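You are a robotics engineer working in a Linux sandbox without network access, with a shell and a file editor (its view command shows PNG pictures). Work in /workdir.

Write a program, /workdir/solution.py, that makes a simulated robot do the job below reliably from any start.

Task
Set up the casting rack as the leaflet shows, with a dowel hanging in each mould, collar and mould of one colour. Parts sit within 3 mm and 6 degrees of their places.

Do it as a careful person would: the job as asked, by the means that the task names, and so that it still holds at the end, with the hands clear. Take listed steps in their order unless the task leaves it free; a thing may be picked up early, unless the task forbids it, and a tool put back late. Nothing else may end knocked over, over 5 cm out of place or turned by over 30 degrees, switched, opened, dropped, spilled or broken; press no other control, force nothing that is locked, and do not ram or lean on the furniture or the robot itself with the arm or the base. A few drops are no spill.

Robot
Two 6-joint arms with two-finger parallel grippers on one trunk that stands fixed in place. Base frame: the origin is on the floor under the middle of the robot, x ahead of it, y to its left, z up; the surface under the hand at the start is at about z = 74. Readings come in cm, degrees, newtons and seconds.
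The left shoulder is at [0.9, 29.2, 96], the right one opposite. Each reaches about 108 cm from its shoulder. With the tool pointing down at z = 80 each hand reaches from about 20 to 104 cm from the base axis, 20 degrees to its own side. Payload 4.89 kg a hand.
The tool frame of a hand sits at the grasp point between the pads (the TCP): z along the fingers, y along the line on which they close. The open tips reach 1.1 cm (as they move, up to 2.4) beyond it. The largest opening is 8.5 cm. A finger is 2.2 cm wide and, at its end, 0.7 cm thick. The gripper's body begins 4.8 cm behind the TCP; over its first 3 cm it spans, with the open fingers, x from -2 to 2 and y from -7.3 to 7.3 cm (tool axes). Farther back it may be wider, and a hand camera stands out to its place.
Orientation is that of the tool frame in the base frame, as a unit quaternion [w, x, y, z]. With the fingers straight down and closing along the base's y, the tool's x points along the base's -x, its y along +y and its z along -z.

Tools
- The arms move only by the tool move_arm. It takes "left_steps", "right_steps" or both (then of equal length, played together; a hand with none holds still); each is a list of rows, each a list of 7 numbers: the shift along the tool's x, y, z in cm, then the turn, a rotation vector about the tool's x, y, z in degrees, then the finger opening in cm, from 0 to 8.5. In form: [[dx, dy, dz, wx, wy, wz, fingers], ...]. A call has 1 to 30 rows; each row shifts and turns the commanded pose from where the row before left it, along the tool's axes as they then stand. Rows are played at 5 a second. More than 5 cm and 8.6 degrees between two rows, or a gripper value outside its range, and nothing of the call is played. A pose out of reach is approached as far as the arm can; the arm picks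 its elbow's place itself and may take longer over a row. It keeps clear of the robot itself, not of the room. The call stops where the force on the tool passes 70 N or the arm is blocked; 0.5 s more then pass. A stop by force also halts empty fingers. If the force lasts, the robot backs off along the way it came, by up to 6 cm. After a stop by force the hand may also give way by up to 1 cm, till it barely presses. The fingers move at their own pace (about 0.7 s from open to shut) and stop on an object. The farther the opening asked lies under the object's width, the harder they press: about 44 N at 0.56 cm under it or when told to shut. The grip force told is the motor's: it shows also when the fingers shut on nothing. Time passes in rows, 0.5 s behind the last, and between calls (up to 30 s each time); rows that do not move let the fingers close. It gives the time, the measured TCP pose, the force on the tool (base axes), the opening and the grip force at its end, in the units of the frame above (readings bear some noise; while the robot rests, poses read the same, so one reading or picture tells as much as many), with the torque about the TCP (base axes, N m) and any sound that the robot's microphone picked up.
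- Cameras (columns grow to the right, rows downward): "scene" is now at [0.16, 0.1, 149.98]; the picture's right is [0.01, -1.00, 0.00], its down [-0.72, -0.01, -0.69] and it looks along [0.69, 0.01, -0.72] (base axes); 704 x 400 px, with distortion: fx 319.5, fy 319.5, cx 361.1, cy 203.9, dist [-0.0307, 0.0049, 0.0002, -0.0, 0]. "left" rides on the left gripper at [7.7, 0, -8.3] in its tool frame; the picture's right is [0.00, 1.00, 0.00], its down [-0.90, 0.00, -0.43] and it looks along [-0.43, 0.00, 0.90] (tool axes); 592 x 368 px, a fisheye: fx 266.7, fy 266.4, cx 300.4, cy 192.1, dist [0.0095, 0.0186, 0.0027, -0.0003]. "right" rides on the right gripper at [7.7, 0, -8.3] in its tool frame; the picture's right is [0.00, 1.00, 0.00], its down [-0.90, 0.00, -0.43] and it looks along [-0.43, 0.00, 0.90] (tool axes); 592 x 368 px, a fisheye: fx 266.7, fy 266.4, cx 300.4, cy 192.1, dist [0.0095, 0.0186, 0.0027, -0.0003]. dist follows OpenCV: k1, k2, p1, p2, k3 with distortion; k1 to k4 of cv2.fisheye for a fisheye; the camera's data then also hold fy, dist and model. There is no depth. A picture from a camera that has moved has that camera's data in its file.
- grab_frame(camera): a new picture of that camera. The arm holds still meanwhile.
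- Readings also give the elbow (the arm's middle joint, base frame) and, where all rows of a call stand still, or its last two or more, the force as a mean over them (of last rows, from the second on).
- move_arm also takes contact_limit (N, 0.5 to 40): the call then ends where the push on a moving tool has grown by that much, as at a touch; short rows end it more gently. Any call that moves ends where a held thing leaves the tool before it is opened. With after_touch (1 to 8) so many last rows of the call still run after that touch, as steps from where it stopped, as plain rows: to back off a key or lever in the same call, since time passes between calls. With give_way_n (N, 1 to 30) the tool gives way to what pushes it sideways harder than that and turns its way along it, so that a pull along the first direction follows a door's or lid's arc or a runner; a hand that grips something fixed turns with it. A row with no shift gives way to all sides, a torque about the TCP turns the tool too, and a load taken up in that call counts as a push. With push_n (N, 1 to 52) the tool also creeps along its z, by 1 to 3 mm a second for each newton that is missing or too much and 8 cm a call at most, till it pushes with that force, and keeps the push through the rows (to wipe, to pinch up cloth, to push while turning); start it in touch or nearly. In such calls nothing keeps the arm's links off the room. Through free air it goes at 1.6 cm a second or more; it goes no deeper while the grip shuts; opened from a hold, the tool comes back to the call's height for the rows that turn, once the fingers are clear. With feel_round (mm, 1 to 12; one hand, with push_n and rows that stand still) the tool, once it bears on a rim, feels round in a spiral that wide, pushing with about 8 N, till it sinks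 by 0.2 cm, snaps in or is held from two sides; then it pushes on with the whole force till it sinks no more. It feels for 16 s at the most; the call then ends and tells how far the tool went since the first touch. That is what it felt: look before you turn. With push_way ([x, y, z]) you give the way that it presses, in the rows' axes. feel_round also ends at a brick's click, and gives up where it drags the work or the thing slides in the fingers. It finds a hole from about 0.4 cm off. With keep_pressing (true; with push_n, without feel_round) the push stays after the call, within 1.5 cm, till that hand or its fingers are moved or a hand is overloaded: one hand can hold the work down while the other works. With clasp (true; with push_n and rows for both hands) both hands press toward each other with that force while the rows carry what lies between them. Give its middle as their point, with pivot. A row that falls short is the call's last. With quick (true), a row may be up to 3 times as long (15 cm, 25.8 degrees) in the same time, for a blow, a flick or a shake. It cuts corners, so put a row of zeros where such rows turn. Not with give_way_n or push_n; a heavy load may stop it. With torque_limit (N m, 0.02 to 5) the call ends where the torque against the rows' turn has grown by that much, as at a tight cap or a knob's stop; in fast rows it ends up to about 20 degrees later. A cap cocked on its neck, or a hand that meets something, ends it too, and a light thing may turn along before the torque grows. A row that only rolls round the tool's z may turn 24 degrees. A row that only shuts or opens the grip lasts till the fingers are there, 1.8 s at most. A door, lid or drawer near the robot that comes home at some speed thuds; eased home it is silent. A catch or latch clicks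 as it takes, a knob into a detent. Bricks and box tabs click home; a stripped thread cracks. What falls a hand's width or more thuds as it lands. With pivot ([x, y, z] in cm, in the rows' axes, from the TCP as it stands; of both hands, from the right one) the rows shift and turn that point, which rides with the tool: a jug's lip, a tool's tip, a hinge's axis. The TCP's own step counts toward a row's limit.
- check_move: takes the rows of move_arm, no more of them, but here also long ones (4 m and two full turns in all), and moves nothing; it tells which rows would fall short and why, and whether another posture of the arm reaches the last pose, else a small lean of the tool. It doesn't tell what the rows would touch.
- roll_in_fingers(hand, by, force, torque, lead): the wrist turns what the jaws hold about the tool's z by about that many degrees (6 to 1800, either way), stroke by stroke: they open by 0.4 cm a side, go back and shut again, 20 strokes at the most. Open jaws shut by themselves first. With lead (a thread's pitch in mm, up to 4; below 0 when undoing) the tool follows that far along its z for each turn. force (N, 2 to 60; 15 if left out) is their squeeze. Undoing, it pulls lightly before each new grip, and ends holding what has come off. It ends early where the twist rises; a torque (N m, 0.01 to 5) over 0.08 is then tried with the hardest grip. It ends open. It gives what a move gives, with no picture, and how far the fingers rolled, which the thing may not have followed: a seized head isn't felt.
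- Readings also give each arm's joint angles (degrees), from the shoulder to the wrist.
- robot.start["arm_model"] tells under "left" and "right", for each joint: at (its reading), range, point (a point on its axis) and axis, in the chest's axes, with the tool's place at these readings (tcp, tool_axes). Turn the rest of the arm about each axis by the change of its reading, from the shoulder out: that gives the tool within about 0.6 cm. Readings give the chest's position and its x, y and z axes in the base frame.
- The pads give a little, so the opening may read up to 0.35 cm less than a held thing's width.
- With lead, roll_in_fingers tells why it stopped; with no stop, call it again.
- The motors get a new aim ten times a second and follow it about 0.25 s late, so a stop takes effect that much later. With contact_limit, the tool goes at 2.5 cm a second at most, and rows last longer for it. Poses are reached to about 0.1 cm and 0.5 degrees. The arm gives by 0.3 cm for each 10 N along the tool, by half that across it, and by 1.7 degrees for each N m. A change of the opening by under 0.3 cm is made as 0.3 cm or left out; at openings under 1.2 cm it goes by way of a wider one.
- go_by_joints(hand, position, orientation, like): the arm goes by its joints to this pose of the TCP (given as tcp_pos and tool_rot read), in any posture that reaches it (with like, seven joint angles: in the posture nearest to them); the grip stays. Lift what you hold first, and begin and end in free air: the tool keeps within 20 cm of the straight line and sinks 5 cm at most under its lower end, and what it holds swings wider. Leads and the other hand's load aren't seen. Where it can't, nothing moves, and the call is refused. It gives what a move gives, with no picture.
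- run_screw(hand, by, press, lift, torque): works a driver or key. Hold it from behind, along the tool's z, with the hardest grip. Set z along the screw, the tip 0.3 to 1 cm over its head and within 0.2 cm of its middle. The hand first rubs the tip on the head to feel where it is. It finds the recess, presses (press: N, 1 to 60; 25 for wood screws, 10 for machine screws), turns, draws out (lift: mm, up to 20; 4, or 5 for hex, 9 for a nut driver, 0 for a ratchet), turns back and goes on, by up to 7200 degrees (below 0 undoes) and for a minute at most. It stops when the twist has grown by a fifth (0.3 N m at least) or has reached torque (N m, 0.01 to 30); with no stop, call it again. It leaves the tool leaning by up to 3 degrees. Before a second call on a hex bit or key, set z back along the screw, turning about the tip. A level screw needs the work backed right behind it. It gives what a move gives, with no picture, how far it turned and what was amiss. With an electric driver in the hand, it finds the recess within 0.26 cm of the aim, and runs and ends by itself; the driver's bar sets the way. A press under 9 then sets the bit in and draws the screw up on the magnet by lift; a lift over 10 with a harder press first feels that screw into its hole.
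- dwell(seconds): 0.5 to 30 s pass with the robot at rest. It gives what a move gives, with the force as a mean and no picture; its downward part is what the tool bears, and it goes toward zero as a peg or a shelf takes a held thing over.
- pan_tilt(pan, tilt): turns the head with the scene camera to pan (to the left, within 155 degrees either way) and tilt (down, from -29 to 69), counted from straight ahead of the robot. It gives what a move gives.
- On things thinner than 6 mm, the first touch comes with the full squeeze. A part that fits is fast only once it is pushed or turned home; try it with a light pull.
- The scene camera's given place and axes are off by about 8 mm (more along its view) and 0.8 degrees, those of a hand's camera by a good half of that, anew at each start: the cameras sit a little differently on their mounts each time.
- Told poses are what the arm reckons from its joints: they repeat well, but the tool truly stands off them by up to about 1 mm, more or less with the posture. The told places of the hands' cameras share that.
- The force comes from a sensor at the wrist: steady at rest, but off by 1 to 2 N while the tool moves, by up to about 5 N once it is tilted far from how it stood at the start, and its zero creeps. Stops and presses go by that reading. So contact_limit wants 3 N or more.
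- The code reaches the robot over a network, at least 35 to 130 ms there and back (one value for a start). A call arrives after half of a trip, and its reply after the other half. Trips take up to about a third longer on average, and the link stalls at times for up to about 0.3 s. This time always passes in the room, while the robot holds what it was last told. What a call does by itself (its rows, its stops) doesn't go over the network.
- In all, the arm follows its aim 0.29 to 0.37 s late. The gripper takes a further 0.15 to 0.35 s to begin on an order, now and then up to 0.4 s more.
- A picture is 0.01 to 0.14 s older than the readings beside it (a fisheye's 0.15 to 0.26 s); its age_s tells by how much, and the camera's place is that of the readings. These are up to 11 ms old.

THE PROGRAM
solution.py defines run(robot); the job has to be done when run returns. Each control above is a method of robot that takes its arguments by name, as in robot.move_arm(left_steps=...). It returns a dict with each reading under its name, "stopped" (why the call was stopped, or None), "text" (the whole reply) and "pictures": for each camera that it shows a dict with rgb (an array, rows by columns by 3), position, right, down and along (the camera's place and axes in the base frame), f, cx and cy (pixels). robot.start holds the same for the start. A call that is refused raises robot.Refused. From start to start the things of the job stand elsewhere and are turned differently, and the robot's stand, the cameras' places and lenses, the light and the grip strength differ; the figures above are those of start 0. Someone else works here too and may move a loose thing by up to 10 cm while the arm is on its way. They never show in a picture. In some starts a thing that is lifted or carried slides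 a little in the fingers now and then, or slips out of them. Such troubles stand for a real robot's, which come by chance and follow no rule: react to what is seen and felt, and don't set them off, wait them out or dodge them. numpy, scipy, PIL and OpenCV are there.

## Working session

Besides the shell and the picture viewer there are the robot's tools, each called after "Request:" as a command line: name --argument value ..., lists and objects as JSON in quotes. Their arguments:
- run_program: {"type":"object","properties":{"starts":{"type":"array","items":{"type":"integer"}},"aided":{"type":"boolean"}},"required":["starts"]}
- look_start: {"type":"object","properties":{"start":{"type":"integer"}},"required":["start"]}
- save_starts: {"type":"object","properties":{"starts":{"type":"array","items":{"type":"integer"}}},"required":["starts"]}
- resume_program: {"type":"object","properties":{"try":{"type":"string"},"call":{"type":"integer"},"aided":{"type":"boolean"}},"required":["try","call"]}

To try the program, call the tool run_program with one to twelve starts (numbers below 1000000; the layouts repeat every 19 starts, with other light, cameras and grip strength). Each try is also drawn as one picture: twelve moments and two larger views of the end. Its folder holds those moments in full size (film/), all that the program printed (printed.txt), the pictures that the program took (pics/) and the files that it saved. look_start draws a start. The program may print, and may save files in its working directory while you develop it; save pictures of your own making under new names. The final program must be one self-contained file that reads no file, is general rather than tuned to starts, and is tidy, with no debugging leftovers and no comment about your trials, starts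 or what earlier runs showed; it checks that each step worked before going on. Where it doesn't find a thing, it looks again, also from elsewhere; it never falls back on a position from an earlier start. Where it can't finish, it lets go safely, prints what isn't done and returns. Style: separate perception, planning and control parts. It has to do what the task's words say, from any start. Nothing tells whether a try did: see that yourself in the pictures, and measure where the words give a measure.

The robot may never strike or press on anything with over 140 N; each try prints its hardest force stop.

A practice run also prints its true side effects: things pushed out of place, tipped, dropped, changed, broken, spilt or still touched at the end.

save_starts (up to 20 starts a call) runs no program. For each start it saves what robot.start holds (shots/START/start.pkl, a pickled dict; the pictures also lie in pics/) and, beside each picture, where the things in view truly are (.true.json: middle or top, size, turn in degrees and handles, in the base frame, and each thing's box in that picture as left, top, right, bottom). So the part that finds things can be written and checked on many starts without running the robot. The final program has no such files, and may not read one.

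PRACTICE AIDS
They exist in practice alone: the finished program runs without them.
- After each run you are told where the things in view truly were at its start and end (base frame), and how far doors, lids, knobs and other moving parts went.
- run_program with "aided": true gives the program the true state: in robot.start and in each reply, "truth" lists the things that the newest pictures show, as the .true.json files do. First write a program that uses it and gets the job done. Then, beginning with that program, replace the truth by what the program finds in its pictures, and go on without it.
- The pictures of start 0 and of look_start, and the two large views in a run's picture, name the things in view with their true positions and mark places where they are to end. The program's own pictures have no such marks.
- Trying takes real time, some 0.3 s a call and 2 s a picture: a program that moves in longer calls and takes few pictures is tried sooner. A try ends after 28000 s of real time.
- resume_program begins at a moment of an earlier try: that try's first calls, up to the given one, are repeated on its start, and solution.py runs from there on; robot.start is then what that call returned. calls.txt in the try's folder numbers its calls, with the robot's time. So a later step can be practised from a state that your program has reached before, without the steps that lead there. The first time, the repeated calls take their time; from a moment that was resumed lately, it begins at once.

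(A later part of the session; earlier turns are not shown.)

```bash
cd /workdir; cat src/00_head.py src/10_geometry.py src/20_parts.py
```

```text
"""Sets up the casting rack as its leaflet shows.

The order is the leaflet's: spirit level, four jackets, four moulds, two uprights, the bar, four dowels.
Lengths are in cm, angles in degrees, forces in N, and places in the robot's base frame unless told otherwise.
"""

import itertools
import time
from collections import namedtuple

import cv2
import numpy as np
from scipy import ndimage
from scipy.sparse.csgraph import dijkstra
from scipy.spatial.transform import Rotation
# ---------------------------------------------------------------------------
# Geometry
# ---------------------------------------------------------------------------

EX, EY, EZ = np.eye(3)


def turn(vector):
    """Rotation matrix of a rotation vector in radians."""
    return cv2.Rodrigues(np.asarray(vector, float))[0]


def turn_vector(matrix):
    return Rotation.from_matrix(matrix).as_rotvec()


def about(axis, degrees):
    return turn(axis * np.radians(degrees))


def angle_between(a, b):
    return float(np.degrees(np.arctan2(np.linalg.norm(np.cross(a, b)), np.dot(a, b))))


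def wrap(degrees, period=360.0):
    return (degrees + period / 2) % period - period / 2


def unit(vectors):
    return vectors / (np.linalg.norm(vectors, axis=-1, keepdims=True) + 1e-12)


class Pose:
    """A rigid placement: position p (cm) and rotation matrix R, which products keep orthonormal."""

    def __init__(self, p=(0.0, 0.0, 0.0), R=np.eye(3)):
        self.p = np.array(p, float)
        self.R = R

    @staticmethod
    def flat(x, y, z, yaw=0.0):
        return Pose((x, y, z), about(EZ, yaw))

    def __mul__(self, other):
        R = self.R @ other.R
        return Pose(self.R @ other.p + self.p, 1.5 * R - 0.5 * R @ R.T @ R)

    def inverse(self):
        return Pose(-self.R.T @ self.p, self.R.T)

    def to_world(self, points):
        return np.asarray(points, float) @ self.R.T + self.p

    def to_local(self, points):
        return (np.asarray(points, float) - self.p) @ self.R

    def shifted(self, shift):
        return Pose(self.p + shift, self.R)

    def nudged(self, step):
        """Shifted by step[:3] (cm) and turned by step[3:] (degrees) in its own axes."""
        return self * Pose(step[:3], turn(np.radians(step[3:])))

    def step_to(self, other):
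        """The step for which self.nudged(step) equals other."""
        return np.r_[self.to_local(other.p), np.degrees(turn_vector(self.R.T @ other.R))]

    def toward(self, other, share):
        return self.nudged(self.step_to(other) * share)

    @property
    def yaw(self):
        return float(np.degrees(np.arctan2(self.R[1, 0], self.R[0, 0])))

    @property
    def tilt(self):
        return angle_between(self.R[:, 2], EZ)


def slab_span(origin, direction, low, high):
    """Where rays enter and leave the space between two parallel planes."""
    direction = np.where(np.abs(direction) < 1e-9, 1e-9, direction)
    a, b = (low - origin) / direction, (high - origin) / direction
    return np.minimum(a, b), np.maximum(a, b)


class Box:
    """A solid block between two corners."""

    def __init__(self, low, high):
        self.low, self.high = np.minimum(low, high).astype(float), np.maximum(low, high).astype(float)

    def distance(self, points):
        excess = np.maximum(self.low - points, points - self.high)
        return np.linalg.norm(np.maximum(excess, 0), axis=-1) + np.minimum(excess.max(-1), 0)

    def hides(self, points, eye, margin):
        enter, leave = slab_span(points, eye - points, self.low - margin, self.high + margin)
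        return np.maximum(enter.max(-1), 0) < np.minimum(leave.min(-1), 1)

    def surface(self, spacing):
        axes = [np.linspace(a, b, int(np.ceil((b - a) / spacing)) + 1) for a, b in zip(self.low, self.high)]
        grid = np.stack(np.meshgrid(*axes), -1).reshape(-1, 3)
        return grid[self.distance(grid) > -1e-6]


class Rod:
    """A solid cylinder along z."""

    def __init__(self, radius, bottom, top):
        self.radius, self.bottom, self.top = radius, bottom, top

    def distance(self, points):
        side = np.hypot(points[..., 0], points[..., 1]) - self.radius
        end = np.maximum(self.bottom - points[..., 2], points[..., 2] - self.top)
        return np.hypot(np.maximum(side, 0), np.maximum(end, 0)) + np.minimum(np.maximum(side, end), 0)

    def hides(self, points, eye, margin):
        ray = eye - points
        a = (ray[:, :2] ** 2).sum(1) + 1e-12
        middle = -(ray[:, :2] * points[:, :2]).sum(1) / a
        square = middle ** 2 - ((points[:, :2] ** 2).sum(1) - (self.radius + margin) ** 2) / a
        half = np.sqrt(np.maximum(square, 0))
        enter, leave = slab_span(points[:, 2], ray[:, 2], self.bottom - margin, self.top + margin)
        return np.maximum(np.maximum(enter, middle - half), 0) < np.minimum(np.minimum(leave, middle + half), 1)

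    def surface(self, spacing):
        count = max(6, int(np.ceil(2 * np.pi * self.radius / spacing)))
        angles = np.arange(count) * 2 * np.pi / count
        heights = np.linspace(self.bottom, self.top, int(np.ceil((self.top - self.bottom) / spacing)) + 1)
        return np.array([(self.radius * np.cos(a), self.radius * np.sin(a), z) for z in heights for a in angles])


def line(a, b, count):
    """Samples of a straight edge, as rows of point and tangent."""
    a, b = np.array(a, float), np.array(b, float)
    share = np.linspace(0.5, count - 0.5, count)[:, None] / count
    return np.hstack([a + share * (b - a), np.tile(unit(b - a), (count, 1))])


def ring(x, z, radius, count):
    angles = (np.arange(count) + 0.5) * 2 * np.pi / count
    c, s, zero = np.cos(angles), np.sin(angles), np.zeros(count)
    return np.stack([x + radius * c, radius * s, zero + z, -s, c, zero], 1)


def oblong(x, y, z, length, width, along, across):
    a, b, c, d = [(x + i * length / 2, y + j * width / 2, z) for i, j in ((-1, -1), (1, -1), (1, 1), (-1, 1))]
    return np.vstack([line(a, b, along), line(b, c, across), line(c, d, along), line(d, a, across)])


def block_edges(length, width, height, along, across, up):
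    posts = [line((i * length / 2, j * width / 2, 0), (i * length / 2, j * width / 2, height), up)
             for i in (-1, 1) for j in (-1, 1)]
    return np.vstack([oblong(0, 0, z, length, width, along, across) for z in (0, height)] + posts)


def flanks(eye, radius, bottom, top, count):
    """The two outlines of a cylinder along z, as seen from the eye."""
    spread = np.arccos(min(1.0, radius / max(np.hypot(eye[0], eye[1]), 1e-9)))
    angles = np.arctan2(eye[1], eye[0]) + np.array([-spread, spread])
    return np.vstack([line((x, y, bottom), (x, y, top), count)
                      for x, y in zip(radius * np.cos(angles), radius * np.sin(angles))])
# ---------------------------------------------------------------------------
# The kit and the hand
# ---------------------------------------------------------------------------

TABLE_Z = 74.0
HANDS = ("left", "right")
COLOURS = ("purple", "yellow", "pink", "teal")
BRASS = "yellow"

RACK_MIDDLE = -2.3
STATIONS = 6.8 * np.array([-1.5, -0.5, 0.5, 1.5])
POSTS = np.array([-15.7, 15.7])
LEVEL_X = 18.0
LABEL_Y = -3.8
BASE_TOP = 2.2
LEVEL_FLOOR, RECESS_FLOOR, SLOT_FLOOR = 1.6, 1.3, 0.7
JACKET_TOP = 3.5
MOULD_WIDTH = 4.8
UPRIGHT_TOP = 10.0
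PIN_TOP = 12.0
BAR_TOP = 1.4
COLLAR_FOOT, COLLAR_MIDDLE, BAND_TOP = 9.0, 10.0, 3.0
DOWEL_STAND_FLOOR, STAND_TOP, BAR_REST_TOP = 0.5, 3.5, 1.2
PLACE_TOLERANCE, TURN_TOLERANCE, SIGHT_ERROR = 0.3, 6.0, 0.15

STANDING = np.eye(3)
ON_SIDE = about(EY, 90)
ON_EDGE = about(EX, 90)
ON_HEAD = about(EX, 180)


class Shape:
    """What a kind of part looks like, in its own frame: z up, the origin under its middle.

    solids: its volume.  creases: its fixed edges.  barrels: the cylinders whose outlines show.
    painted: points that show its colour from any side.  period: the turn that maps it onto itself, 0 if round.
    """

    def __init__(self, name, solids, creases, painted, barrels=(), period=0, spacing=0.9):
        self.name, self.solids, self.barrels, self.period = name, solids, barrels, period
        self.creases = np.vstack(creases)
        self.painted = np.vstack(painted)[:, :3]
        self.skin = np.vstack([solid.surface(spacing) for solid in solids])
        self.middle = (self.skin.min(0) + self.skin.max(0)) / 2
        self.radius = np.linalg.norm(self.skin - self.middle, axis=1).max()

    def edges(self, eye):
        return np.vstack([self.creases] + [flanks(eye, *barrel) for barrel in self.barrels])

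    def distance(self, points):
        return np.min([solid.distance(points) for solid in self.solids], axis=0)


def plain(name, *solids):
    """A shape that is only kept clear of."""
    return Shape(name, list(solids), [np.zeros((0, 6))], [np.zeros((0, 3))], period=360, spacing=10)


BASE = Shape(
    "base", [Box((-20.3, -4.8, 0), (20.3, 4.8, BASE_TOP))],
    [oblong(0, 0, BASE_TOP, 40.6, 9.6, 60, 16), ring(LEVEL_X, BASE_TOP, 1.55, 12)]
    + [oblong(RACK_MIDDLE + x, LABEL_Y, BASE_TOP, 4.0, 1.2, 6, 3) for x in STATIONS]
    + [ring(RACK_MIDDLE + x, BASE_TOP, 2.65, 16) for x in STATIONS]
    + [oblong(RACK_MIDDLE + x, 0, BASE_TOP, 2.0, 3.82, 3, 5) for x in POSTS],
    [line((-19, y, BASE_TOP), (19, y, BASE_TOP), 20) for y in (-2.8, 3.2, 4.0)], period=360)
LEVEL = Shape(
    "spirit level", [Rod(1.38, 0, 1.8)],
    [ring(0, 1.82, 1.18, 20), ring(0, 1.63, 1.35, 12), ring(0, 1.83, 0.29, 16), ring(0, 0, 1.37, 32)],
    [ring(0, 1.4, 0.55, 12)], barrels=[(1.37, 0, 1.6, 4)])
JACKET = Shape(
    "jacket", [Rod(2.46, 0, 3.5)],
    [ring(0, 3.48, 2.47, 36), ring(0, 3.48, 2.22, 36), ring(0, 0, 2.46, 36)],
    [ring(0, z, 2.15, 10) for z in (1.0, 1.75, 2.5)], barrels=[(2.46, 0, 3.5, 7)])
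MOULD = Shape(
    "mould", [Rod(2.4, 3.6, 4.8), Rod(2.08, 0, 3.6)],
    [ring(0, 4.8, 2.4, 36), ring(0, 4.82, 1.82, 36), ring(0, 3.6, 2.4, 24), ring(0, 0, 2.08, 32)],
    [ring(0, 4.7, 2.1, 12), ring(0, 4.0, 1.5, 8), ring(0, 2.0, 1.4, 8)],
    barrels=[(2.4, 3.6, 4.8, 3), (2.08, 0, 3.6, 6)])
UPRIGHT = Shape(
    "upright", [Box((-0.9, -1.8, 0), (0.9, 1.8, UPRIGHT_TOP)), Rod(0.4, UPRIGHT_TOP, PIN_TOP)],
    [block_edges(1.8, 3.6, UPRIGHT_TOP - 0.1, 8, 12, 14)],
    [line((0, y, 0.5), (0, y, 9.0), 8) for y in (-1.1, 0, 1.1)],
    barrels=[(0.4, UPRIGHT_TOP, 11.6, 4)], period=180)
BAR = Shape(
    "bar", [Box((-17.5, -1.5, 0), (17.5, 1.5, BAR_TOP))],
    [block_edges(35.0, 3.0, BAR_TOP, 50, 8, 2)]
    + [ring(x, BAR_TOP - 0.1, 0.36, 12) for x in STATIONS] + [ring(x, BAR_TOP - 0.1, 0.44, 12) for x in POSTS],
    [line((-17, y, BAR_TOP), (17, y, BAR_TOP), 20) for y in (-0.95, 0.95)], period=180)
BAR_EDGE = line((-17, 1.5, BAR_TOP / 2), (17, 1.5, BAR_TOP / 2), 40)[:, :3]
DOWEL = Shape(
    "dowel", [Rod(0.89, 9.2, 10.8), Rod(0.3, 0, 11.8)],
    [ring(0, 11.85, 0.3, 10), ring(0, 10.8, 0.89, 24), ring(0, 9.2, 0.89, 24), ring(0, 0, 0.3, 16)],
    [ring(0, 9.6, 0.55, 8), ring(0, 10.1, 0.6, 8)],
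    barrels=[(0.89, 9.2, 10.8, 4), (0.3, 0, COLLAR_FOOT, 14), (0.3, 10.8, 11.8, 2)])

LEAFLET_FOOT = Shape("leaflet foot", [Box((-21, 0, 0), (21, 3, 0.2))], [np.zeros((0, 6))],
                     [line((-20, 1, 0.1), (20, 1, 0.1), 10)], period=360)
LEAFLET = Shape("leaflet", [Box((-21, 0, 0), (21, 15, 32))],
                [line((-20.7, 0, 0.1), (20.7, 0, 0.1), 40)] + [line((x, 0, 0), (x, 0, 24), 24) for x in (-20.7, 20.7)],
                [np.zeros((0, 3))], period=360, spacing=10)
LEAFLET_LEAN = 26.0

KIT = ([(UPRIGHT, "walnut", 2)] + [(shape, colour, 1) for shape in (MOULD, DOWEL) for colour in COLOURS]
       + [(JACKET, "grey", 4), (LEVEL, "lime", 1), (BAR, "white", 1)])


class Body:
    """A thing on the table. seat is its place in the rack, if it has one; strain is how it is pressed out of shape."""

    strain = np.zeros((3, 3))

    def __init__(self, shape, pose, colour=None):
        self.shape, self.pose, self.colour = shape, pose, colour
        self.seat = None

    def __str__(self):
        return f"{self.colour} {self.shape.name}" if self.shape in (MOULD, DOWEL) else self.shape.name

    @property
    def middle(self):
        return self.pose.to_world(self.shape.middle)

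    def distance(self, points):
        return self.shape.distance(self.pose.to_local(points))

    def hides(self, points, eye, margin):
        points, eye = self.pose.to_local(points), self.pose.to_local(eye)
        return np.any([solid.hides(points, eye, margin) for solid in self.shape.solids], axis=0)

    @property
    def skin(self):
        return self.pose.to_world(self.shape.skin)

    @property
    def materials(self):
        """What tells a tall part's outline from the edges of the hole under it."""
        return {UPRIGHT: ("walnut",), DOWEL: ("pine", "board", "pink", self.colour)}.get(self.shape, ())

    @property
    def painted(self):
        """Points that show its colour. A bar on edge is white only on top, as its faces take on the table's blue."""
        if self.shape is BAR and abs(self.pose.R[2, 1]) > 0.8:
            return self.pose.to_world(BAR_EDGE * (1, np.sign(self.pose.R[2, 1]), 1))
        return self.pose.to_world(self.shape.painted)

    def colour_from(self, eye):
        """The colour that shows from there: the spirit level is brass but for its face."""
        turned_away = self.shape is LEVEL and angle_between(self.pose.R[:, 2], eye - self.middle) > 66
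        return BRASS if turned_away else self.colour

    @property
    def hidden_below(self):
        """How far up a dowel that stands as in its stand can't be seen."""
        in_stand = self.shape is DOWEL and self.standing and self.pose.p[2] < TABLE_Z + DOWEL_STAND_FLOOR + 0.3
        return STAND_TOP - DOWEL_STAND_FLOOR + 0.5 if in_stand else -np.inf

    @property
    def standing(self):
        return self.pose.tilt < 8

    def at(self, pose):
        moved = Body(self.shape, pose, self.colour)
        moved.strain = self.strain
        return moved


class Seat:
    """A part's place in the rack: its x along the base, the height of its foot, and that at which it first engages.

    A part that bears less than slack above its place is taken to be home.
    """

    def __init__(self, shape, colour, x, height, mouth, supports=()):
        self.shape, self.colour, self.supports = shape, colour, supports
        self.place = Pose((x, 0, height))
        self.depth = mouth - height
        self.slack = np.clip(0.4 * self.depth, 0.3, 0.6)
        self.part = None

    def __str__(self):
        return str(Body(self.shape, self.place, self.colour))

    def holds(self, body, base):
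        """Whether a body sits in this seat."""
        if (body.shape, body.colour) != (self.shape, self.colour):
            return False
        nominal = base.pose * self.place
        step = nominal.step_to(aligned(self.shape, body.pose, nominal))
        off = np.linalg.norm(body.middle - nominal.to_world(self.shape.middle))
        return off < PLACE_TOLERANCE + SIGHT_ERROR and np.linalg.norm(step[3:]) < TURN_TOLERANCE

    def target(self, base):
        """Where the part has to go, given where the parts that carry it really are."""
        nominal = base.pose * self.place
        if not self.supports:
            return nominal
        if self.shape is BAR:
            a, b = [seat.part.pose.to_world(PIN_TOP * EZ) for seat in self.supports]
            return Pose.flat(*(a + b)[:2] / 2, nominal.p[2], np.degrees(np.arctan2(*(b - a)[1::-1])))
        support = self.supports[0]
        designed = base.pose * support.place
        return aligned(support.shape, support.part.pose, designed) * designed.inverse() * nominal


class Spot:
    """A place on the table where a part is set down for a while."""

    supports, slack = (), 1.2

    def __init__(self, pose, depth=0.5):
        self.pose, self.depth = pose, depth

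    def target(self, base):
        return self.pose


def aligned(shape, pose, other):
    """Of the poses in which a shape looks just as in this one, the nearest to the other."""
    between = pose.R.T @ other.R
    angle = np.degrees(np.arctan2(between[1, 0] - between[0, 1], between[0, 0] + between[1, 1]))
    return pose * Pose.flat(0, 0, 0, angle - wrap(angle, shape.period) if shape.period else angle)


def rack_seats(labels):
    """The seats in the leaflet's order, as one list for each of its steps."""
    jackets = [Seat(JACKET, "grey", RACK_MIDDLE + x, RECESS_FLOOR, BASE_TOP) for x in STATIONS]
    moulds = [Seat(MOULD, colour, RACK_MIDDLE + x, RECESS_FLOOR, RECESS_FLOOR + JACKET_TOP, [jacket])
              for x, colour, jacket in zip(STATIONS, labels, jackets)]
    uprights = [Seat(UPRIGHT, "walnut", RACK_MIDDLE + x, SLOT_FLOOR, BASE_TOP) for x in POSTS]
    bar = Seat(BAR, "white", RACK_MIDDLE, SLOT_FLOOR + UPRIGHT_TOP, SLOT_FLOOR + PIN_TOP, uprights)
    top = SLOT_FLOOR + UPRIGHT_TOP + BAR_TOP
    dowels = [Seat(DOWEL, colour, RACK_MIDDLE + x, top - COLLAR_FOOT, top, [bar]) for x, colour in zip(STATIONS, labels)]
    return [[Seat(LEVEL, "lime", LEVEL_X, LEVEL_FLOOR, BASE_TOP)], jackets, moulds, uprights, [bar], dowels]


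WIDEST = 8.5
PAD_WIDTH, PAD_DEPTH = 2.2, 0.8
CAMERA_MOUNT = Pose((7.69, 0, -8.355), about(EY, -25.48) @ about(EZ, 90))


def fingertip(opening):
    """How far the tips reach beyond the TCP; they swing forward on their links as they close."""
    swing = np.sqrt(5.715 ** 2 - (3.76 - (WIDEST - opening) / 2) ** 2) - 4.3
    return min(2.4, 1.1 + swing)


def link_outline(opening):
    """The corners of a finger's linkage as y and z in the tool frame, from the palm round to the knuckle and back."""
    tip, inner, swing = fingertip(opening), opening / 2, np.radians(39 - 45.8 * opening / WIDEST)
    knuckle = np.array([3.7, -8.1]) + 3.17 * np.array([np.cos(swing), np.sin(swing)])
    return np.array([(0, -4.8), (inner, tip - 3.8), (inner + 3.15, tip - 4.2), knuckle, (knuckle[0], -9.5)])


def finger_solids(opening):
    """Blocks round the fingers and their links, in the tool frame."""
    tip, inner = fingertip(opening), opening / 2
    return [box for side in (-1, 1) for box in (
        Box((-1.1, side * inner, tip), (1.1, side * (inner + 0.8), tip - 1.2)),
        Box((-1.1, side * inner, tip - 0.9), (1.1, side * (inner + 1.45), tip - 3.8)),
        Box((-1.9, side * inner, tip - 3.7), (1.9, side * (inner + 3.05), tip - 6.0)),
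        Box((-1.9, side * min(inner, 1.5), tip - 5.8), (1.9, side * max(inner + 3.05, 6.6), -9.5)))]
```

```bash
cd /workdir; cat src/30_perception.py
```

```text
# ---------------------------------------------------------------------------
# Perception: pictures
# ---------------------------------------------------------------------------

# Each material is a stretch in the plane of log(red / green) and log(blue / green), from lit to shaded.
HUES = {
    "table": ((-0.19, 0.17), (-0.27, 0.23)),
    "grey": ((-0.10, 0.11), (-0.11, 0.15)),
    "neutral": ((0.0, 0.0), (-0.02, 0.02)),
    "pine": ((0.08, -0.19), (0.24, -0.47)),
    "board": ((0.13, -0.12), (0.20, -0.20)),
    "walnut": ((0.26, -0.23), (0.44, -0.46)),
    "lime": ((-0.14, -0.55), (-0.24, -1.5)),
    "yellow": ((0.14, -0.8), (0.28, -2.2)),
    "teal": ((-0.62, 0.03), (-2.2, 0.05)),
    "purple": ((0.18, 0.32), (0.8, 1.15)),
    "pink": ((0.40, 0.19), (1.0, 0.42)),
}
MATERIALS = list(HUES) + ["white", "unseen"]
KINDRED = {"grey": ("neutral",), "white": ("neutral",), "walnut": ("board",), "pine": ("board",)}
HUE_RANGE, HUE_STEP = 2.5, 0.01
TABLE_RGB = np.array([76.5, 95.0, 115.3], np.float32)
DARK_LEVEL, WHITE_LEVEL = 45.0, 135.0
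PAINT_CONTRAST = 30.0


def hue_table():
    """The nearest material for every pair of colour ratios."""
    axis = np.arange(-HUE_RANGE, HUE_RANGE + HUE_STEP / 2, HUE_STEP)
    grid = np.stack(np.meshgrid(axis, axis, indexing="ij"), -1)
    gaps = []
    for a, b in np.array(list(HUES.values())):
        share = np.clip((grid - a) @ (b - a) / np.dot(b - a, b - a), 0, 1)
        gaps.append(np.linalg.norm(grid - a - share[..., None] * (b - a), axis=-1))
    return np.argmin(gaps, axis=0).astype(np.uint8)


HUE_TABLE = hue_table()


def painted_as(labels, colour):
    """Which labels a thing of this colour may show, in shade or in light thrown back by its surroundings."""
    return np.isin(labels, [MATERIALS.index(material) for material in (colour,) + KINDRED.get(colour, ())])


def sample(image, pixels, mode=cv2.INTER_LINEAR):
    """The image's values at a two-dimensional array of pixel positions."""
    return cv2.remap(image, pixels.astype(np.float32), None, mode, borderMode=cv2.BORDER_REPLICATE)


class Camera:
    """A hand camera: how it sits off its told mount, and how it renders the table's blue."""

    def __init__(self):
        self.error = Pose()
        self.table_rgb = None

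    def balance(self, image):
        """The picture scaled so that the table has its reference colour."""
        pixels = image[::3, ::3].reshape(-1, 3)
        first = self.table_rgb is None
        if first:
            blueness = np.log((pixels[:, 2] + 5) / (pixels[:, 0] + 5))
            bluish = (pixels[:, 1] > pixels[:, 0]) & (pixels[:, 2] > 1.08 * pixels[:, 1]) & (pixels[:, 1] > 40)
            chosen = pixels[bluish & (blueness > 0.24)]
            self.table_rgb = np.median(chosen, axis=0) if len(chosen) > 200 else TABLE_RGB
        table = pixels[classify(pixels * TABLE_RGB / self.table_rgb) == MATERIALS.index("table")]
        if len(table) > 0.06 * len(pixels):
            seen = np.median(table, axis=0)
            cast = self.table_rgb / self.table_rgb[1]
            self.table_rgb = seen[1] * (cast + (1.0 if first else 0.15) * (seen / seen[1] - cast))
        return image * (TABLE_RGB / self.table_rgb).astype(np.float32)


def classify(image):
    logs = np.log(image + 8)
    red, blue = [np.round((np.clip(logs[..., k] - logs[..., 1], -HUE_RANGE, HUE_RANGE) + HUE_RANGE) / HUE_STEP)
                 .astype(int) for k in (0, 2)]
    labels = HUE_TABLE[red, blue]
    pale = np.isin(labels, [MATERIALS.index("neutral"), MATERIALS.index("grey")])
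    labels[pale & (image[..., 1] > WHITE_LEVEL)] = MATERIALS.index("white")
    dull = np.isin(labels, [MATERIALS.index(material) for material in ("table", "neutral", "board", "pine", "lime")])
    labels[dull & (image[..., 1] < DARK_LEVEL)] = MATERIALS.index("grey")
    return labels


class View:
    """One picture of a hand's fisheye camera, with its gradients and its materials."""

    LENS_CIRCLE = 1.08

    def __init__(self, picture, camera, opening):
        u, _, vt = np.linalg.svd(np.stack([picture["right"], picture["down"], picture["along"]], 1))
        self.told = Pose(picture["position"], u @ vt)
        self.tool = self.told * CAMERA_MOUNT.inverse()
        self.camera, self.opening = camera, opening
        self.fingers = Body(plain("fingers", *finger_solids(opening)), self.tool)
        self.focal = np.array([picture["f"], picture["fy"]], float)
        self.centre = np.array([picture["cx"], picture["cy"]], float)
        self.distortion = np.array(picture["dist"], float)
        raw = np.asarray(picture["rgb"], np.float32)
        self.size = np.array(raw.shape[1::-1])
        self.image = camera.balance(cv2.GaussianBlur(raw, (0, 0), 0.6))
        self.labels = classify(cv2.GaussianBlur(self.image, (0, 0), 0.9))
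        self.gx = cv2.Sobel(self.image, cv2.CV_32F, 1, 0, ksize=3) / 8
        self.gy = cv2.Sobel(self.image, cv2.CV_32F, 0, 1, ksize=3) / 8
        tensor = np.stack([(a * b).sum(-1) for a, b in ((self.gx, self.gx), (self.gx, self.gy), (self.gy, self.gy))], -1)
        tensor = cv2.GaussianBlur(tensor, (0, 0), 0.8)
        self.edginess = tensor / (tensor[..., :1] + tensor[..., 2:] + 25.0)
        self.masks = {}

    @property
    def pose(self):
        return self.told * self.camera.error

    def project(self, points):
        local = self.pose.to_local(points)
        side = np.hypot(local[..., 0], local[..., 1]) + 1e-9
        angle = np.arctan2(side, local[..., 2])
        bent = angle * np.polyval(np.r_[self.distortion[::-1], 1.0], angle ** 2)
        return local[..., :2] * (bent / side)[..., None] * self.focal + self.centre

    def shows(self, points, bodies=(), margin=0.25):
        """Which points lie in the picture, hidden neither by the fingers nor by these bodies."""
        pixels, eye = self.project(points), self.pose.p
        shown = (pixels > 4).all(1) & (pixels < self.size - 5).all(1)
        shown &= np.linalg.norm((pixels - self.centre) / self.focal, axis=1) < self.LENS_CIRCLE
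        for body in [self.fingers, *bodies]:
            shown &= ~body.hides(points, eye, margin)
        return shown

    def materials(self, points, bodies=()):
        columns, rows = self.project(points).round().clip(0, self.size - 1).astype(int).T
        return np.where(self.shows(points, bodies, 0.1), self.labels[rows, columns], MATERIALS.index("unseen"))

    def outline(self, body, others):
        """The visible edge samples of a body: points in its own frame, their pixels and the edges' normals there."""
        eye = body.pose.to_local(self.pose.p)
        edges = body.shape.edges(eye)
        lifted = edges[:, :3] + 0.25 * unit(eye - edges[:, :3])
        shown = self.shows(body.pose.to_world(lifted), others, 0.15) & (edges[:, 2] > body.hidden_below)
        for solid in body.shape.solids:
            shown &= ~solid.hides(lifted, eye, -0.02)
        points, tangents = edges[shown, :3], edges[shown, 3:]
        points = points - (points - body.shape.middle) @ body.strain
        pixels = self.project(body.pose.to_world(points))
        along = unit(self.project(body.pose.to_world(points + 0.01 * tangents)) - pixels)
        return points, pixels, along[:, ::-1] * (1, -1)

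    def paint_mask(self, materials):
        """How much each pixel shows one of these materials, and the gradients of that."""
        if materials not in self.masks:
            shown = np.isin(self.labels, [MATERIALS.index(material) for material in materials]).astype(np.float32)
            mask = cv2.GaussianBlur(shown, (0, 0), 0.7)
            self.masks[materials] = np.dstack([cv2.dilate(mask, np.ones((3, 3)))]
                                              + [cv2.Sobel(mask, cv2.CV_32F, *axis) / 8 for axis in ((1, 0), (0, 1))])
        return self.masks[materials]

    def nearest_edges(self, pixels, normals, reach, materials=()):
        """For each sample the offset along its normal to the likeliest edge, and a weight from 0 to 1.

        With materials, edges beside one of them are preferred, and their border counts as an edge even in shade.
        """
        steps = np.arange(-reach - 0.5, reach + 0.51, 0.5)
        slope = paint = 0
        for aside in (-1, 0, 1):
            spots = (pixels + aside * normals[:, ::-1] * (-1, 1))[:, None] + steps[:, None] * normals[:, None]
            slope = slope + sum(sample(gradient, spots, cv2.INTER_CUBIC) * normals[:, k, None, None]
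                                for k, gradient in enumerate((self.gx, self.gy))) / 3
            if materials:
                paint = paint + sample(self.paint_mask(materials), spots) / 3
        strength = np.linalg.norm(slope, axis=2)
        own = np.ones(strength.shape)
        if materials:
            strength = np.hypot(strength, PAINT_CONTRAST * (paint[..., 1:] * normals[:, None]).sum(2))
            own = 0.35 + 0.65 * (2 * paint[..., 0]).clip(0, 1) ** 2
        before, here, after = strength[:, :-2], strength[:, 1:-1], strength[:, 2:]
        merit = ((here >= before) & (here > after)) * np.sqrt(here) * own[:, 1:-1] * np.exp(-(steps[1:-1] / reach) ** 2)
        best = np.arange(len(pixels)), merit.argmax(1)
        bend = np.minimum(before[best] - 2 * here[best] + after[best], -1e-6)
        offsets = steps[1:-1][best[1]] + np.clip(0.25 * (before[best] - after[best]) / bend, -0.5, 0.5)
        return offsets, (merit[best] > 0) * np.clip((here[best] - 1.0) / 4.0, 0, 1)


# ---------------------------------------------------------------------------
# Perception: fitting the parts' edges to the pictures
# ---------------------------------------------------------------------------

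PIXEL_NOISE = 0.8
FINE = (3, 2, 1.5, 1.5)
COARSE = (6, 4, 3, 2, 1.5, 1.5)
WIDE = (16, 14, 12, 10, 8, 6, 4, 3, 2, 2)
ON_TABLE = np.array([1.0, 1.0, 0, 0, 0, 10.0])

Evidence = namedtuple("Evidence", "edges paint count")


def adjust(apply, spread, body, views, others, reaches):
    """Finds the step for apply() that lays the body's edges on those of the pictures.

    spread is how far each component of the step is expected to go; components with none stay at zero.
    """
    free = np.flatnonzero(spread)
    prior = np.diag(1 / spread[free] ** 2)
    step = np.zeros(len(spread))
    for reach in reaches:
        apply(step)
        matches = []
        for view in views:
            points, pixels, normals = view.outline(body, others)
            if len(points):
                matches.append((view, points, pixels, normals, *view.nearest_edges(pixels, normals, reach, body.materials)))
        if not matches:
            break
        offsets, trust = [np.concatenate([match[k] for match in matches]) for k in (4, 5)]
        slopes = []
        for k in free:
            apply(step + 1e-3 * np.eye(len(step))[k])
            slopes.append(np.concatenate([((view.project(body.pose.to_world(points)) - pixels) * normals).sum(1)
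                                          for view, points, pixels, normals, _, _ in matches]) / 1e-3)
        slopes = np.stack(slopes, 1)
        change = np.zeros(len(free))
        for scale in (0.6 * reach, 0.35 * reach, 0.3 * reach):
            weights = trust / (1 + ((offsets - slopes @ change) / scale) ** 2) / PIXEL_NOISE ** 2
            change = np.linalg.solve(slopes.T @ (slopes * weights[:, None]) + prior,
                                     slopes.T @ (weights * offsets) - prior @ step[free])
        step[free] += change
    apply(step)
    return step


def fit(body, views, others, spread, reaches=FINE, pivot=None):
    """A copy of the body, moved onto its edges. The freedom is given in the pivot's axes (the table's if none)."""
    pivot = pivot or Pose(body.middle)
    moved, carried = body.at(body.pose), pivot.inverse() * body.pose

    def apply(step):
        moved.pose = pivot.nudged(step) * carried

    adjust(apply, np.asarray(spread, float), moved, views, others, reaches)
    return moved


def evidence(body, views, others):
    """The shares of the body's visible edges and paint that the pictures bear out, and the count of edge samples."""
    hits, paint = [np.zeros(0)], [np.zeros(0)]
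    for view in views:
        _, pixels, normals = view.outline(body, others)
        if len(pixels):
            tolerance = 0.55 + 0.05 * view.focal[0] / max(10, np.linalg.norm(body.middle - view.pose.p))
            offsets, trust = view.nearest_edges(pixels, normals, 2, body.materials)
            hits.append(np.minimum(1, 2 * trust) * (np.abs(offsets) < tolerance))
        found = view.materials(body.painted, others)
        paint.append(painted_as(found[found != MATERIALS.index("unseen")], body.colour_from(view.pose.p)))
    hits, paint = np.concatenate(hits), np.concatenate(paint)
    return Evidence(hits.sum() / (len(hits) + 3), (paint.sum() + 0.5) / (len(paint) + 1), len(hits))


def convincing(found, edges=0.55):
    return found.count >= 20 and found.edges > edges and found.paint > 0.3


def scan(body, poses, shifts, views, others, paint_weight=0.4):
    """A copy of the body at the one of these poses, plus one of these shifts, that suits the pictures best."""
    best, best_score = body, -np.inf
    for pose in poses:
        trial = body.at(pose)
        edge_sum, edge_count, paint_sum, paint_count = np.zeros(len(shifts)), 10, 0, 2
        for view in views:
            points, _, normals = view.outline(trial, others)
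            if len(points):
                tensor = sample(view.edginess, view.project(pose.to_world(points) + shifts[:, None]))
                across = np.stack([normals[:, 0] ** 2 - 0.3, 2 * normals.prod(1), normals[:, 1] ** 2 - 0.3], 1)
                edge_sum, edge_count = edge_sum + (tensor * across).sum((1, 2)), edge_count + len(points)
            painted = trial.painted[view.shows(trial.painted, others, 0.1)]
            if len(painted):
                found = sample(view.labels, view.project(painted + shifts[:, None]), cv2.INTER_NEAREST)
                paint_sum = paint_sum + painted_as(found, trial.colour_from(view.pose.p)).sum(1)
                paint_count += len(painted)
        scores = edge_sum / edge_count + paint_weight * paint_sum / paint_count
        if scores.max() > best_score:
            best, best_score = body.at(pose.shifted(shifts[scores.argmax()])), scores.max()
    return best


def swings(body, pivot, angles):
    """The body's poses when it is swung about the pivot's y by each of these angles."""
    return [pivot * Pose(R=about(EY, angle)) * pivot.inverse() * body.pose for angle in angles]


def swung_to_band(dowel, view, pivot):
    """The dowel, swung so that the top of its red band lies where the view shows it; its flanks can't tell that."""
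    facing = 0.3 * unit(dowel.pose.to_local(view.pose.p) * (1, 1, 0))
    heights = np.arange(-1.85, 1.9, 0.1)
    poses = swings(dowel, pivot, np.arange(-30, 30, 0.1))
    points = np.array([pose.to_world(facing + (BAND_TOP + heights[:, None]) * EZ) for pose in poses])
    red, green, _ = sample(view.image, view.project(points)).transpose(2, 0, 1)
    contrast = -2 * (((red - green) / (red + 10)).clip(0.05) * np.sign(heights)).mean(1)
    stretches, count = ndimage.label(contrast > 0.15)
    best = (contrast * (stretches == 1)).argmax()
    log("   band", round(best / 10 - 30, 1), round(contrast[best], 2))  # dev
    askance = angle_between(view.pose.p - points[best, 0], poses[best].R[:, 2]) > 10
    return dowel.at(poses[best]) if count and askance and view.shows(points[best]).all() else dowel


def pin_glint(upright, views, others):
    """How much the place of an upright's pin stands out from what lies on both sides of it; steel has no clear edge."""
    axis = upright.pose.to_world(np.arange(UPRIGHT_TOP + 0.4, PIN_TOP - 0.2, 0.2)[:, None] * EZ)
    block, ridges = Body(plain("block", UPRIGHT.solids[0]), upright.pose), [np.zeros(3)]
    for view in views:
        shown = axis[view.shows(axis, others + [block], 0.0)]
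        if len(shown):
            aside = unit(np.cross(upright.pose.R[:, 2], view.pose.p - shown[0]))
            points = shown[:, None] + np.array([-0.7, 0.7, -0.2, 0, 0.2])[:, None] * aside
            blue = sample(view.image, view.project(points))[..., 2]
            sides, middle = blue[:, :2], blue[:, 2:]
            ridges.append(np.maximum(middle.max(1) - sides.max(1), sides.min(1) - middle.min(1)).clip(0))
    log("   glint", np.concatenate(ridges).mean().round(1), len(np.concatenate(ridges)))  # dev
    return np.concatenate(ridges).mean()


def shift_grid(a, b, reach, spacing):
    steps = np.arange(-reach, reach + spacing / 2, spacing)
    return np.array([i * a + j * b for i in steps for j in steps])


def turned(body, degrees):
    """The body's pose, turned about the vertical through the middle of its bulk."""
    middle = body.skin.mean(0)
    return Pose(middle, about(EZ, degrees)) * body.pose.shifted(-middle)


def best_views(body, views, others, count):
    """Those of the views that show the most of the body from nearest."""
    def worth(view):
        return len(view.outline(body, others)[0]) / np.linalg.norm(view.pose.p - body.middle) ** 1.5

    return sorted(views, key=worth, reverse=True)[:count]


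def calibrate(base, cameras, views):
    """Fits the base's place and the cameras' mounts together. Returns the base."""
    first, errors = base.pose, [camera.error for camera in cameras]
    moved = base.at(first)

    def apply(step):
        moved.pose = first.nudged(step[:6])
        for k, camera in enumerate(cameras):
            camera.error = errors[k].nudged(step[6 * k + 6:6 * k + 12])

    spread = np.r_[ON_TABLE, np.tile([0.6, 0.6, 0.6, 0.5, 0.5, 0.5], len(cameras))]
    adjust(apply, spread, moved, views, (), WIDE)
    return moved


# ---------------------------------------------------------------------------
# Perception: searching the table
# ---------------------------------------------------------------------------

class Chart:
    """What several views show in level slices over an area, on a grid."""

    CELL = 0.5

    def __init__(self, views, low, high):
        self.views = views
        self.origin = np.array(low, float)
        axes = [np.arange(a, b, self.CELL) for a, b in zip(low, high)]
        self.cells = np.stack(np.meshgrid(*axes, indexing="ij"), -1)
        self.slices = {}

    def slice(self, height):
        """For each view the material that it shows at each cell, and how much that counts."""
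        points = np.dstack([self.cells, np.full(self.cells.shape[:2], TABLE_Z + height)])
        layers = self.slices.setdefault(height, [])
        for view in self.views[len(layers):]:
            found = view.materials(points.reshape(-1, 3)).reshape(points.shape[:2])
            nearness = (30 / np.linalg.norm(points - view.pose.p, axis=-1)) ** 2
            layers.append((found, (found != MATERIALS.index("unseen")) * nearness))
        return layers

    def share(self, material, height):
        layers = self.slice(round(height, 1))
        hits = sum((labels == MATERIALS.index(material)) * weight for labels, weight in layers)
        return (hits / (sum(weight for _, weight in layers) + 0.05)).astype(np.float32)

    def spots(self, shape, colour, rest, yaws, allowed, count):
        """Likely poses of a shape that rests so: where its sections show its colour and their surroundings don't."""
        heights = Body(shape, rest).painted[:, 2].clip(0.1)
        heights = np.unique(np.round(np.percentile(heights, (15, 50, 85)), 1))
        patch = self.patch(shape.radius + 2)
        shares = [self.share(colour, height) for height in heights]
        poses = [Pose(R=about(EZ, yaw)) * rest for yaw in yaws]
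        scores = np.zeros((len(poses),) + self.cells.shape[:2])
        for score, pose in zip(scores, poses):
            for height, share in zip(heights, shares):
                score += standing_out(share, shape.distance(pose.to_local(patch + (height - 0.1) * EZ))) / len(heights)
        best = scores.max(0) * allowed
        return [poses[scores[:, i, j].argmax()].shifted(np.r_[self.cells[i, j], TABLE_Z])
                for i, j in peaks(best, count)]

    def knobs(self, colour, radius, heights, allowed, count):
        """Likely places, at any of these heights, of a small thing of this colour."""
        gap = np.linalg.norm(self.patch(radius + 2), axis=-1) - radius
        scores = np.array([standing_out(self.share(colour, height), gap) * allowed for height in heights])
        return [np.r_[self.cells[i, j], TABLE_Z + heights[k]] for k, i, j in peaks(scores, count)]

    def patch(self, radius):
        """The cells round the origin, as far as this radius."""
        steps = self.CELL * np.arange(-int(radius / self.CELL), int(radius / self.CELL) + 1)
        return np.stack(np.meshgrid(steps, steps, [0.0], indexing="ij"), -1)[:, :, 0]


def standing_out(share, gap):
    """At each cell, how much more of a material shows in a section than round it; gap is the distance from that."""
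    inside, around = gap < 0.05, (gap > 0.4) & (gap < 1.5)
    return cv2.filter2D(share, -1, (inside / max(inside.sum(), 1) - 0.7 * around / around.sum()).astype(np.float32))


def peaks(scores, count):
    """The indices of the highest summits."""
    found = np.argwhere((scores == ndimage.maximum_filter(scores, 7)) & (scores > 0.12))
    return sorted(map(tuple, found), key=lambda cell: -scores[cell])[:count]


def dowels_from(collar, colour, views, count):
    """Dowels with their collar at this place, pointing in the ways that best suit the wood and the red band."""
    ranks = np.arange(4000) + 0.5
    tilts, yaws = np.arccos(1 - 2 * ranks / len(ranks)), np.pi * (1 + 5 ** 0.5) * ranks
    attitudes = Rotation.from_euler("ZY", np.c_[yaws, tilts]).as_matrix()
    heights = np.arange(0.5, COLLAR_FOOT, 1.0)
    points = collar + attitudes[:, None, :, 2] * (heights - COLLAR_MIDDLE)[:, None]
    scores = np.where(points[:, 0, 2] > TABLE_Z - 0.3, 0.0, -np.inf)
    for view in views:
        found = view.materials(points.reshape(-1, 3)).reshape(len(attitudes), -1)
        scores += np.where(heights < BAND_TOP, 3 * painted_as(found, "pink"), painted_as(found, "pine")).sum(1)
    for _ in range(count):
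        attitude = attitudes[scores.argmax()]
        yield Body(DOWEL, Pose(collar - COLLAR_MIDDLE * attitude[:, 2], attitude), colour)
        scores[attitudes[:, :, 2] @ attitude[:, 2] > 0.97] = -np.inf


class Clutter:
    """The wooden stands and rests, carved out of the views and kept as a field of distances."""

    LAYERS = 9

    def __init__(self, chart, allowed, bodies):
        self.origin = np.r_[chart.origin, TABLE_Z]
        taken = allowed & (chart.share("table", 0.0) < 0.5)
        volume = np.zeros(taken.shape + (self.LAYERS + 8,), bool)
        for layer in range(self.LAYERS):
            cells = chart.cells[taken]
            if not len(cells):
                break
            points = np.c_[cells, np.full(len(cells), TABLE_Z + layer * Chart.CELL)]
            found = np.array([view.materials(points, bodies) for view in chart.views])
            seen = found != MATERIALS.index("unseen")
            solid = seen & (found != MATERIALS.index("table")) & (found != MATERIALS.index("grey"))
            taken[taken] = solid.sum(0) > 0.85 * seen.sum(0)
            volume[..., layer] = taken = ndimage.binary_opening(taken, np.ones((2, 2)))
        volume[0, 0, 0] = True
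        self.gaps = ((ndimage.distance_transform_edt(~volume) - 0.5) * Chart.CELL).astype(np.float32)

    def distance(self, points):
        cells = np.moveaxis((points - self.origin) / Chart.CELL, -1, 0)
        return ndimage.map_coordinates(self.gaps, cells, order=1, mode="nearest")


def resting(shape, attitude, lift=0.0):
    """The pose of a shape that lies in this attitude on a level plane, with its middle over the origin."""
    middle = attitude @ shape.middle
    return Pose((-middle[0], -middle[1], lift - (shape.skin @ attitude.T)[:, 2].min()), attitude)


def find_table(chart):
    """The blue table top as its pose and its half sizes, with x pointing away from the robot."""
    blue = ndimage.binary_opening(chart.share("table", 0.0) > 0.5, iterations=2)
    regions, count = ndimage.label(ndimage.binary_dilation(blue, iterations=4))
    if not count:
        return None
    cells = chart.cells[blue & (regions == 1 + np.bincount(regions[regions > 0] - 1).argmax())]
    frame = Pose.flat(0, 0, TABLE_Z, wrap(cv2.minAreaRect(cells.astype(np.float32))[2], 90))
    low, high = np.percentile(cells @ frame.R[:2, :2], (0.1, 99.9), axis=0)
    return frame * Pose(np.r_[(low + high) / 2, 0]), (high - low) / 2 + Chart.CELL


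def read_labels(base, views):
    """The colour of the label at each station of the base, and how clearly the least clear one shows."""
    votes = np.zeros((len(STATIONS), len(COLOURS)))
    for station, x in enumerate(RACK_MIDDLE + STATIONS):
        points = base.pose.to_world(line((x - 1.5, LABEL_Y, BASE_TOP), (x + 1.5, LABEL_Y, BASE_TOP), 6)[:, :3])
        found = np.concatenate([view.materials(points) for view in views])
        found = found[found != MATERIALS.index("unseen")]
        votes[station] = [(found == MATERIALS.index(colour)).sum() / max(len(found), 1) for colour in COLOURS]
    stations = np.arange(len(STATIONS))
    order = max(itertools.permutations(stations), key=lambda order: votes[stations, order].sum())
    return [COLOURS[k] for k in order], votes[stations, order].min()


def find_base(chart):
    """The base's rough pose, from cameras that need not be calibrated yet."""
    best, best_score = None, 0.0
    everywhere = np.ones(chart.cells.shape[:2])
    for pose in chart.spots(BASE, "pine", resting(BASE, STANDING), np.arange(0, 180, 3), everywhere, 3):
        for half_turn in (0, 180):
            base = Body(BASE, pose * Pose.flat(0, 0, 0, half_turn), "pine")
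            score = 0
            for view in best_views(base, chart.views, (), 2):
                seen = scan(base, [turned(base, a) for a in (-3, 0, 3)], shift_grid(EX, EY, 2.0, 0.4), [view], ())
                score += read_labels(seen, [view])[1] + evidence(seen, [view], ()).paint
            if score > best_score:
                best, best_score = base, score
    return best if best_score > 1.2 else None


def find_leaflet(chart, base):
    """The leaflet, which leans back from a line behind the base."""
    behind = base.pose.to_local(np.dstack([chart.cells, np.zeros(chart.cells.shape[:2])]))[..., 1]
    away = np.sign(base.pose.R[0, 1])
    yaws = -90 + np.arange(-12, 12.1, 1.5)
    poses = chart.spots(LEAFLET_FOOT, "white", resting(LEAFLET_FOOT, STANDING), yaws, behind * away > 5, 1)
    if not poses:
        return None
    leaflet = Body(LEAFLET, poses[0] * Pose(R=about(EX, -LEAFLET_LEAN)))
    return fit(leaflet, best_views(leaflet, chart.views, [base], 6), [base], ON_TABLE, WIDE)
```

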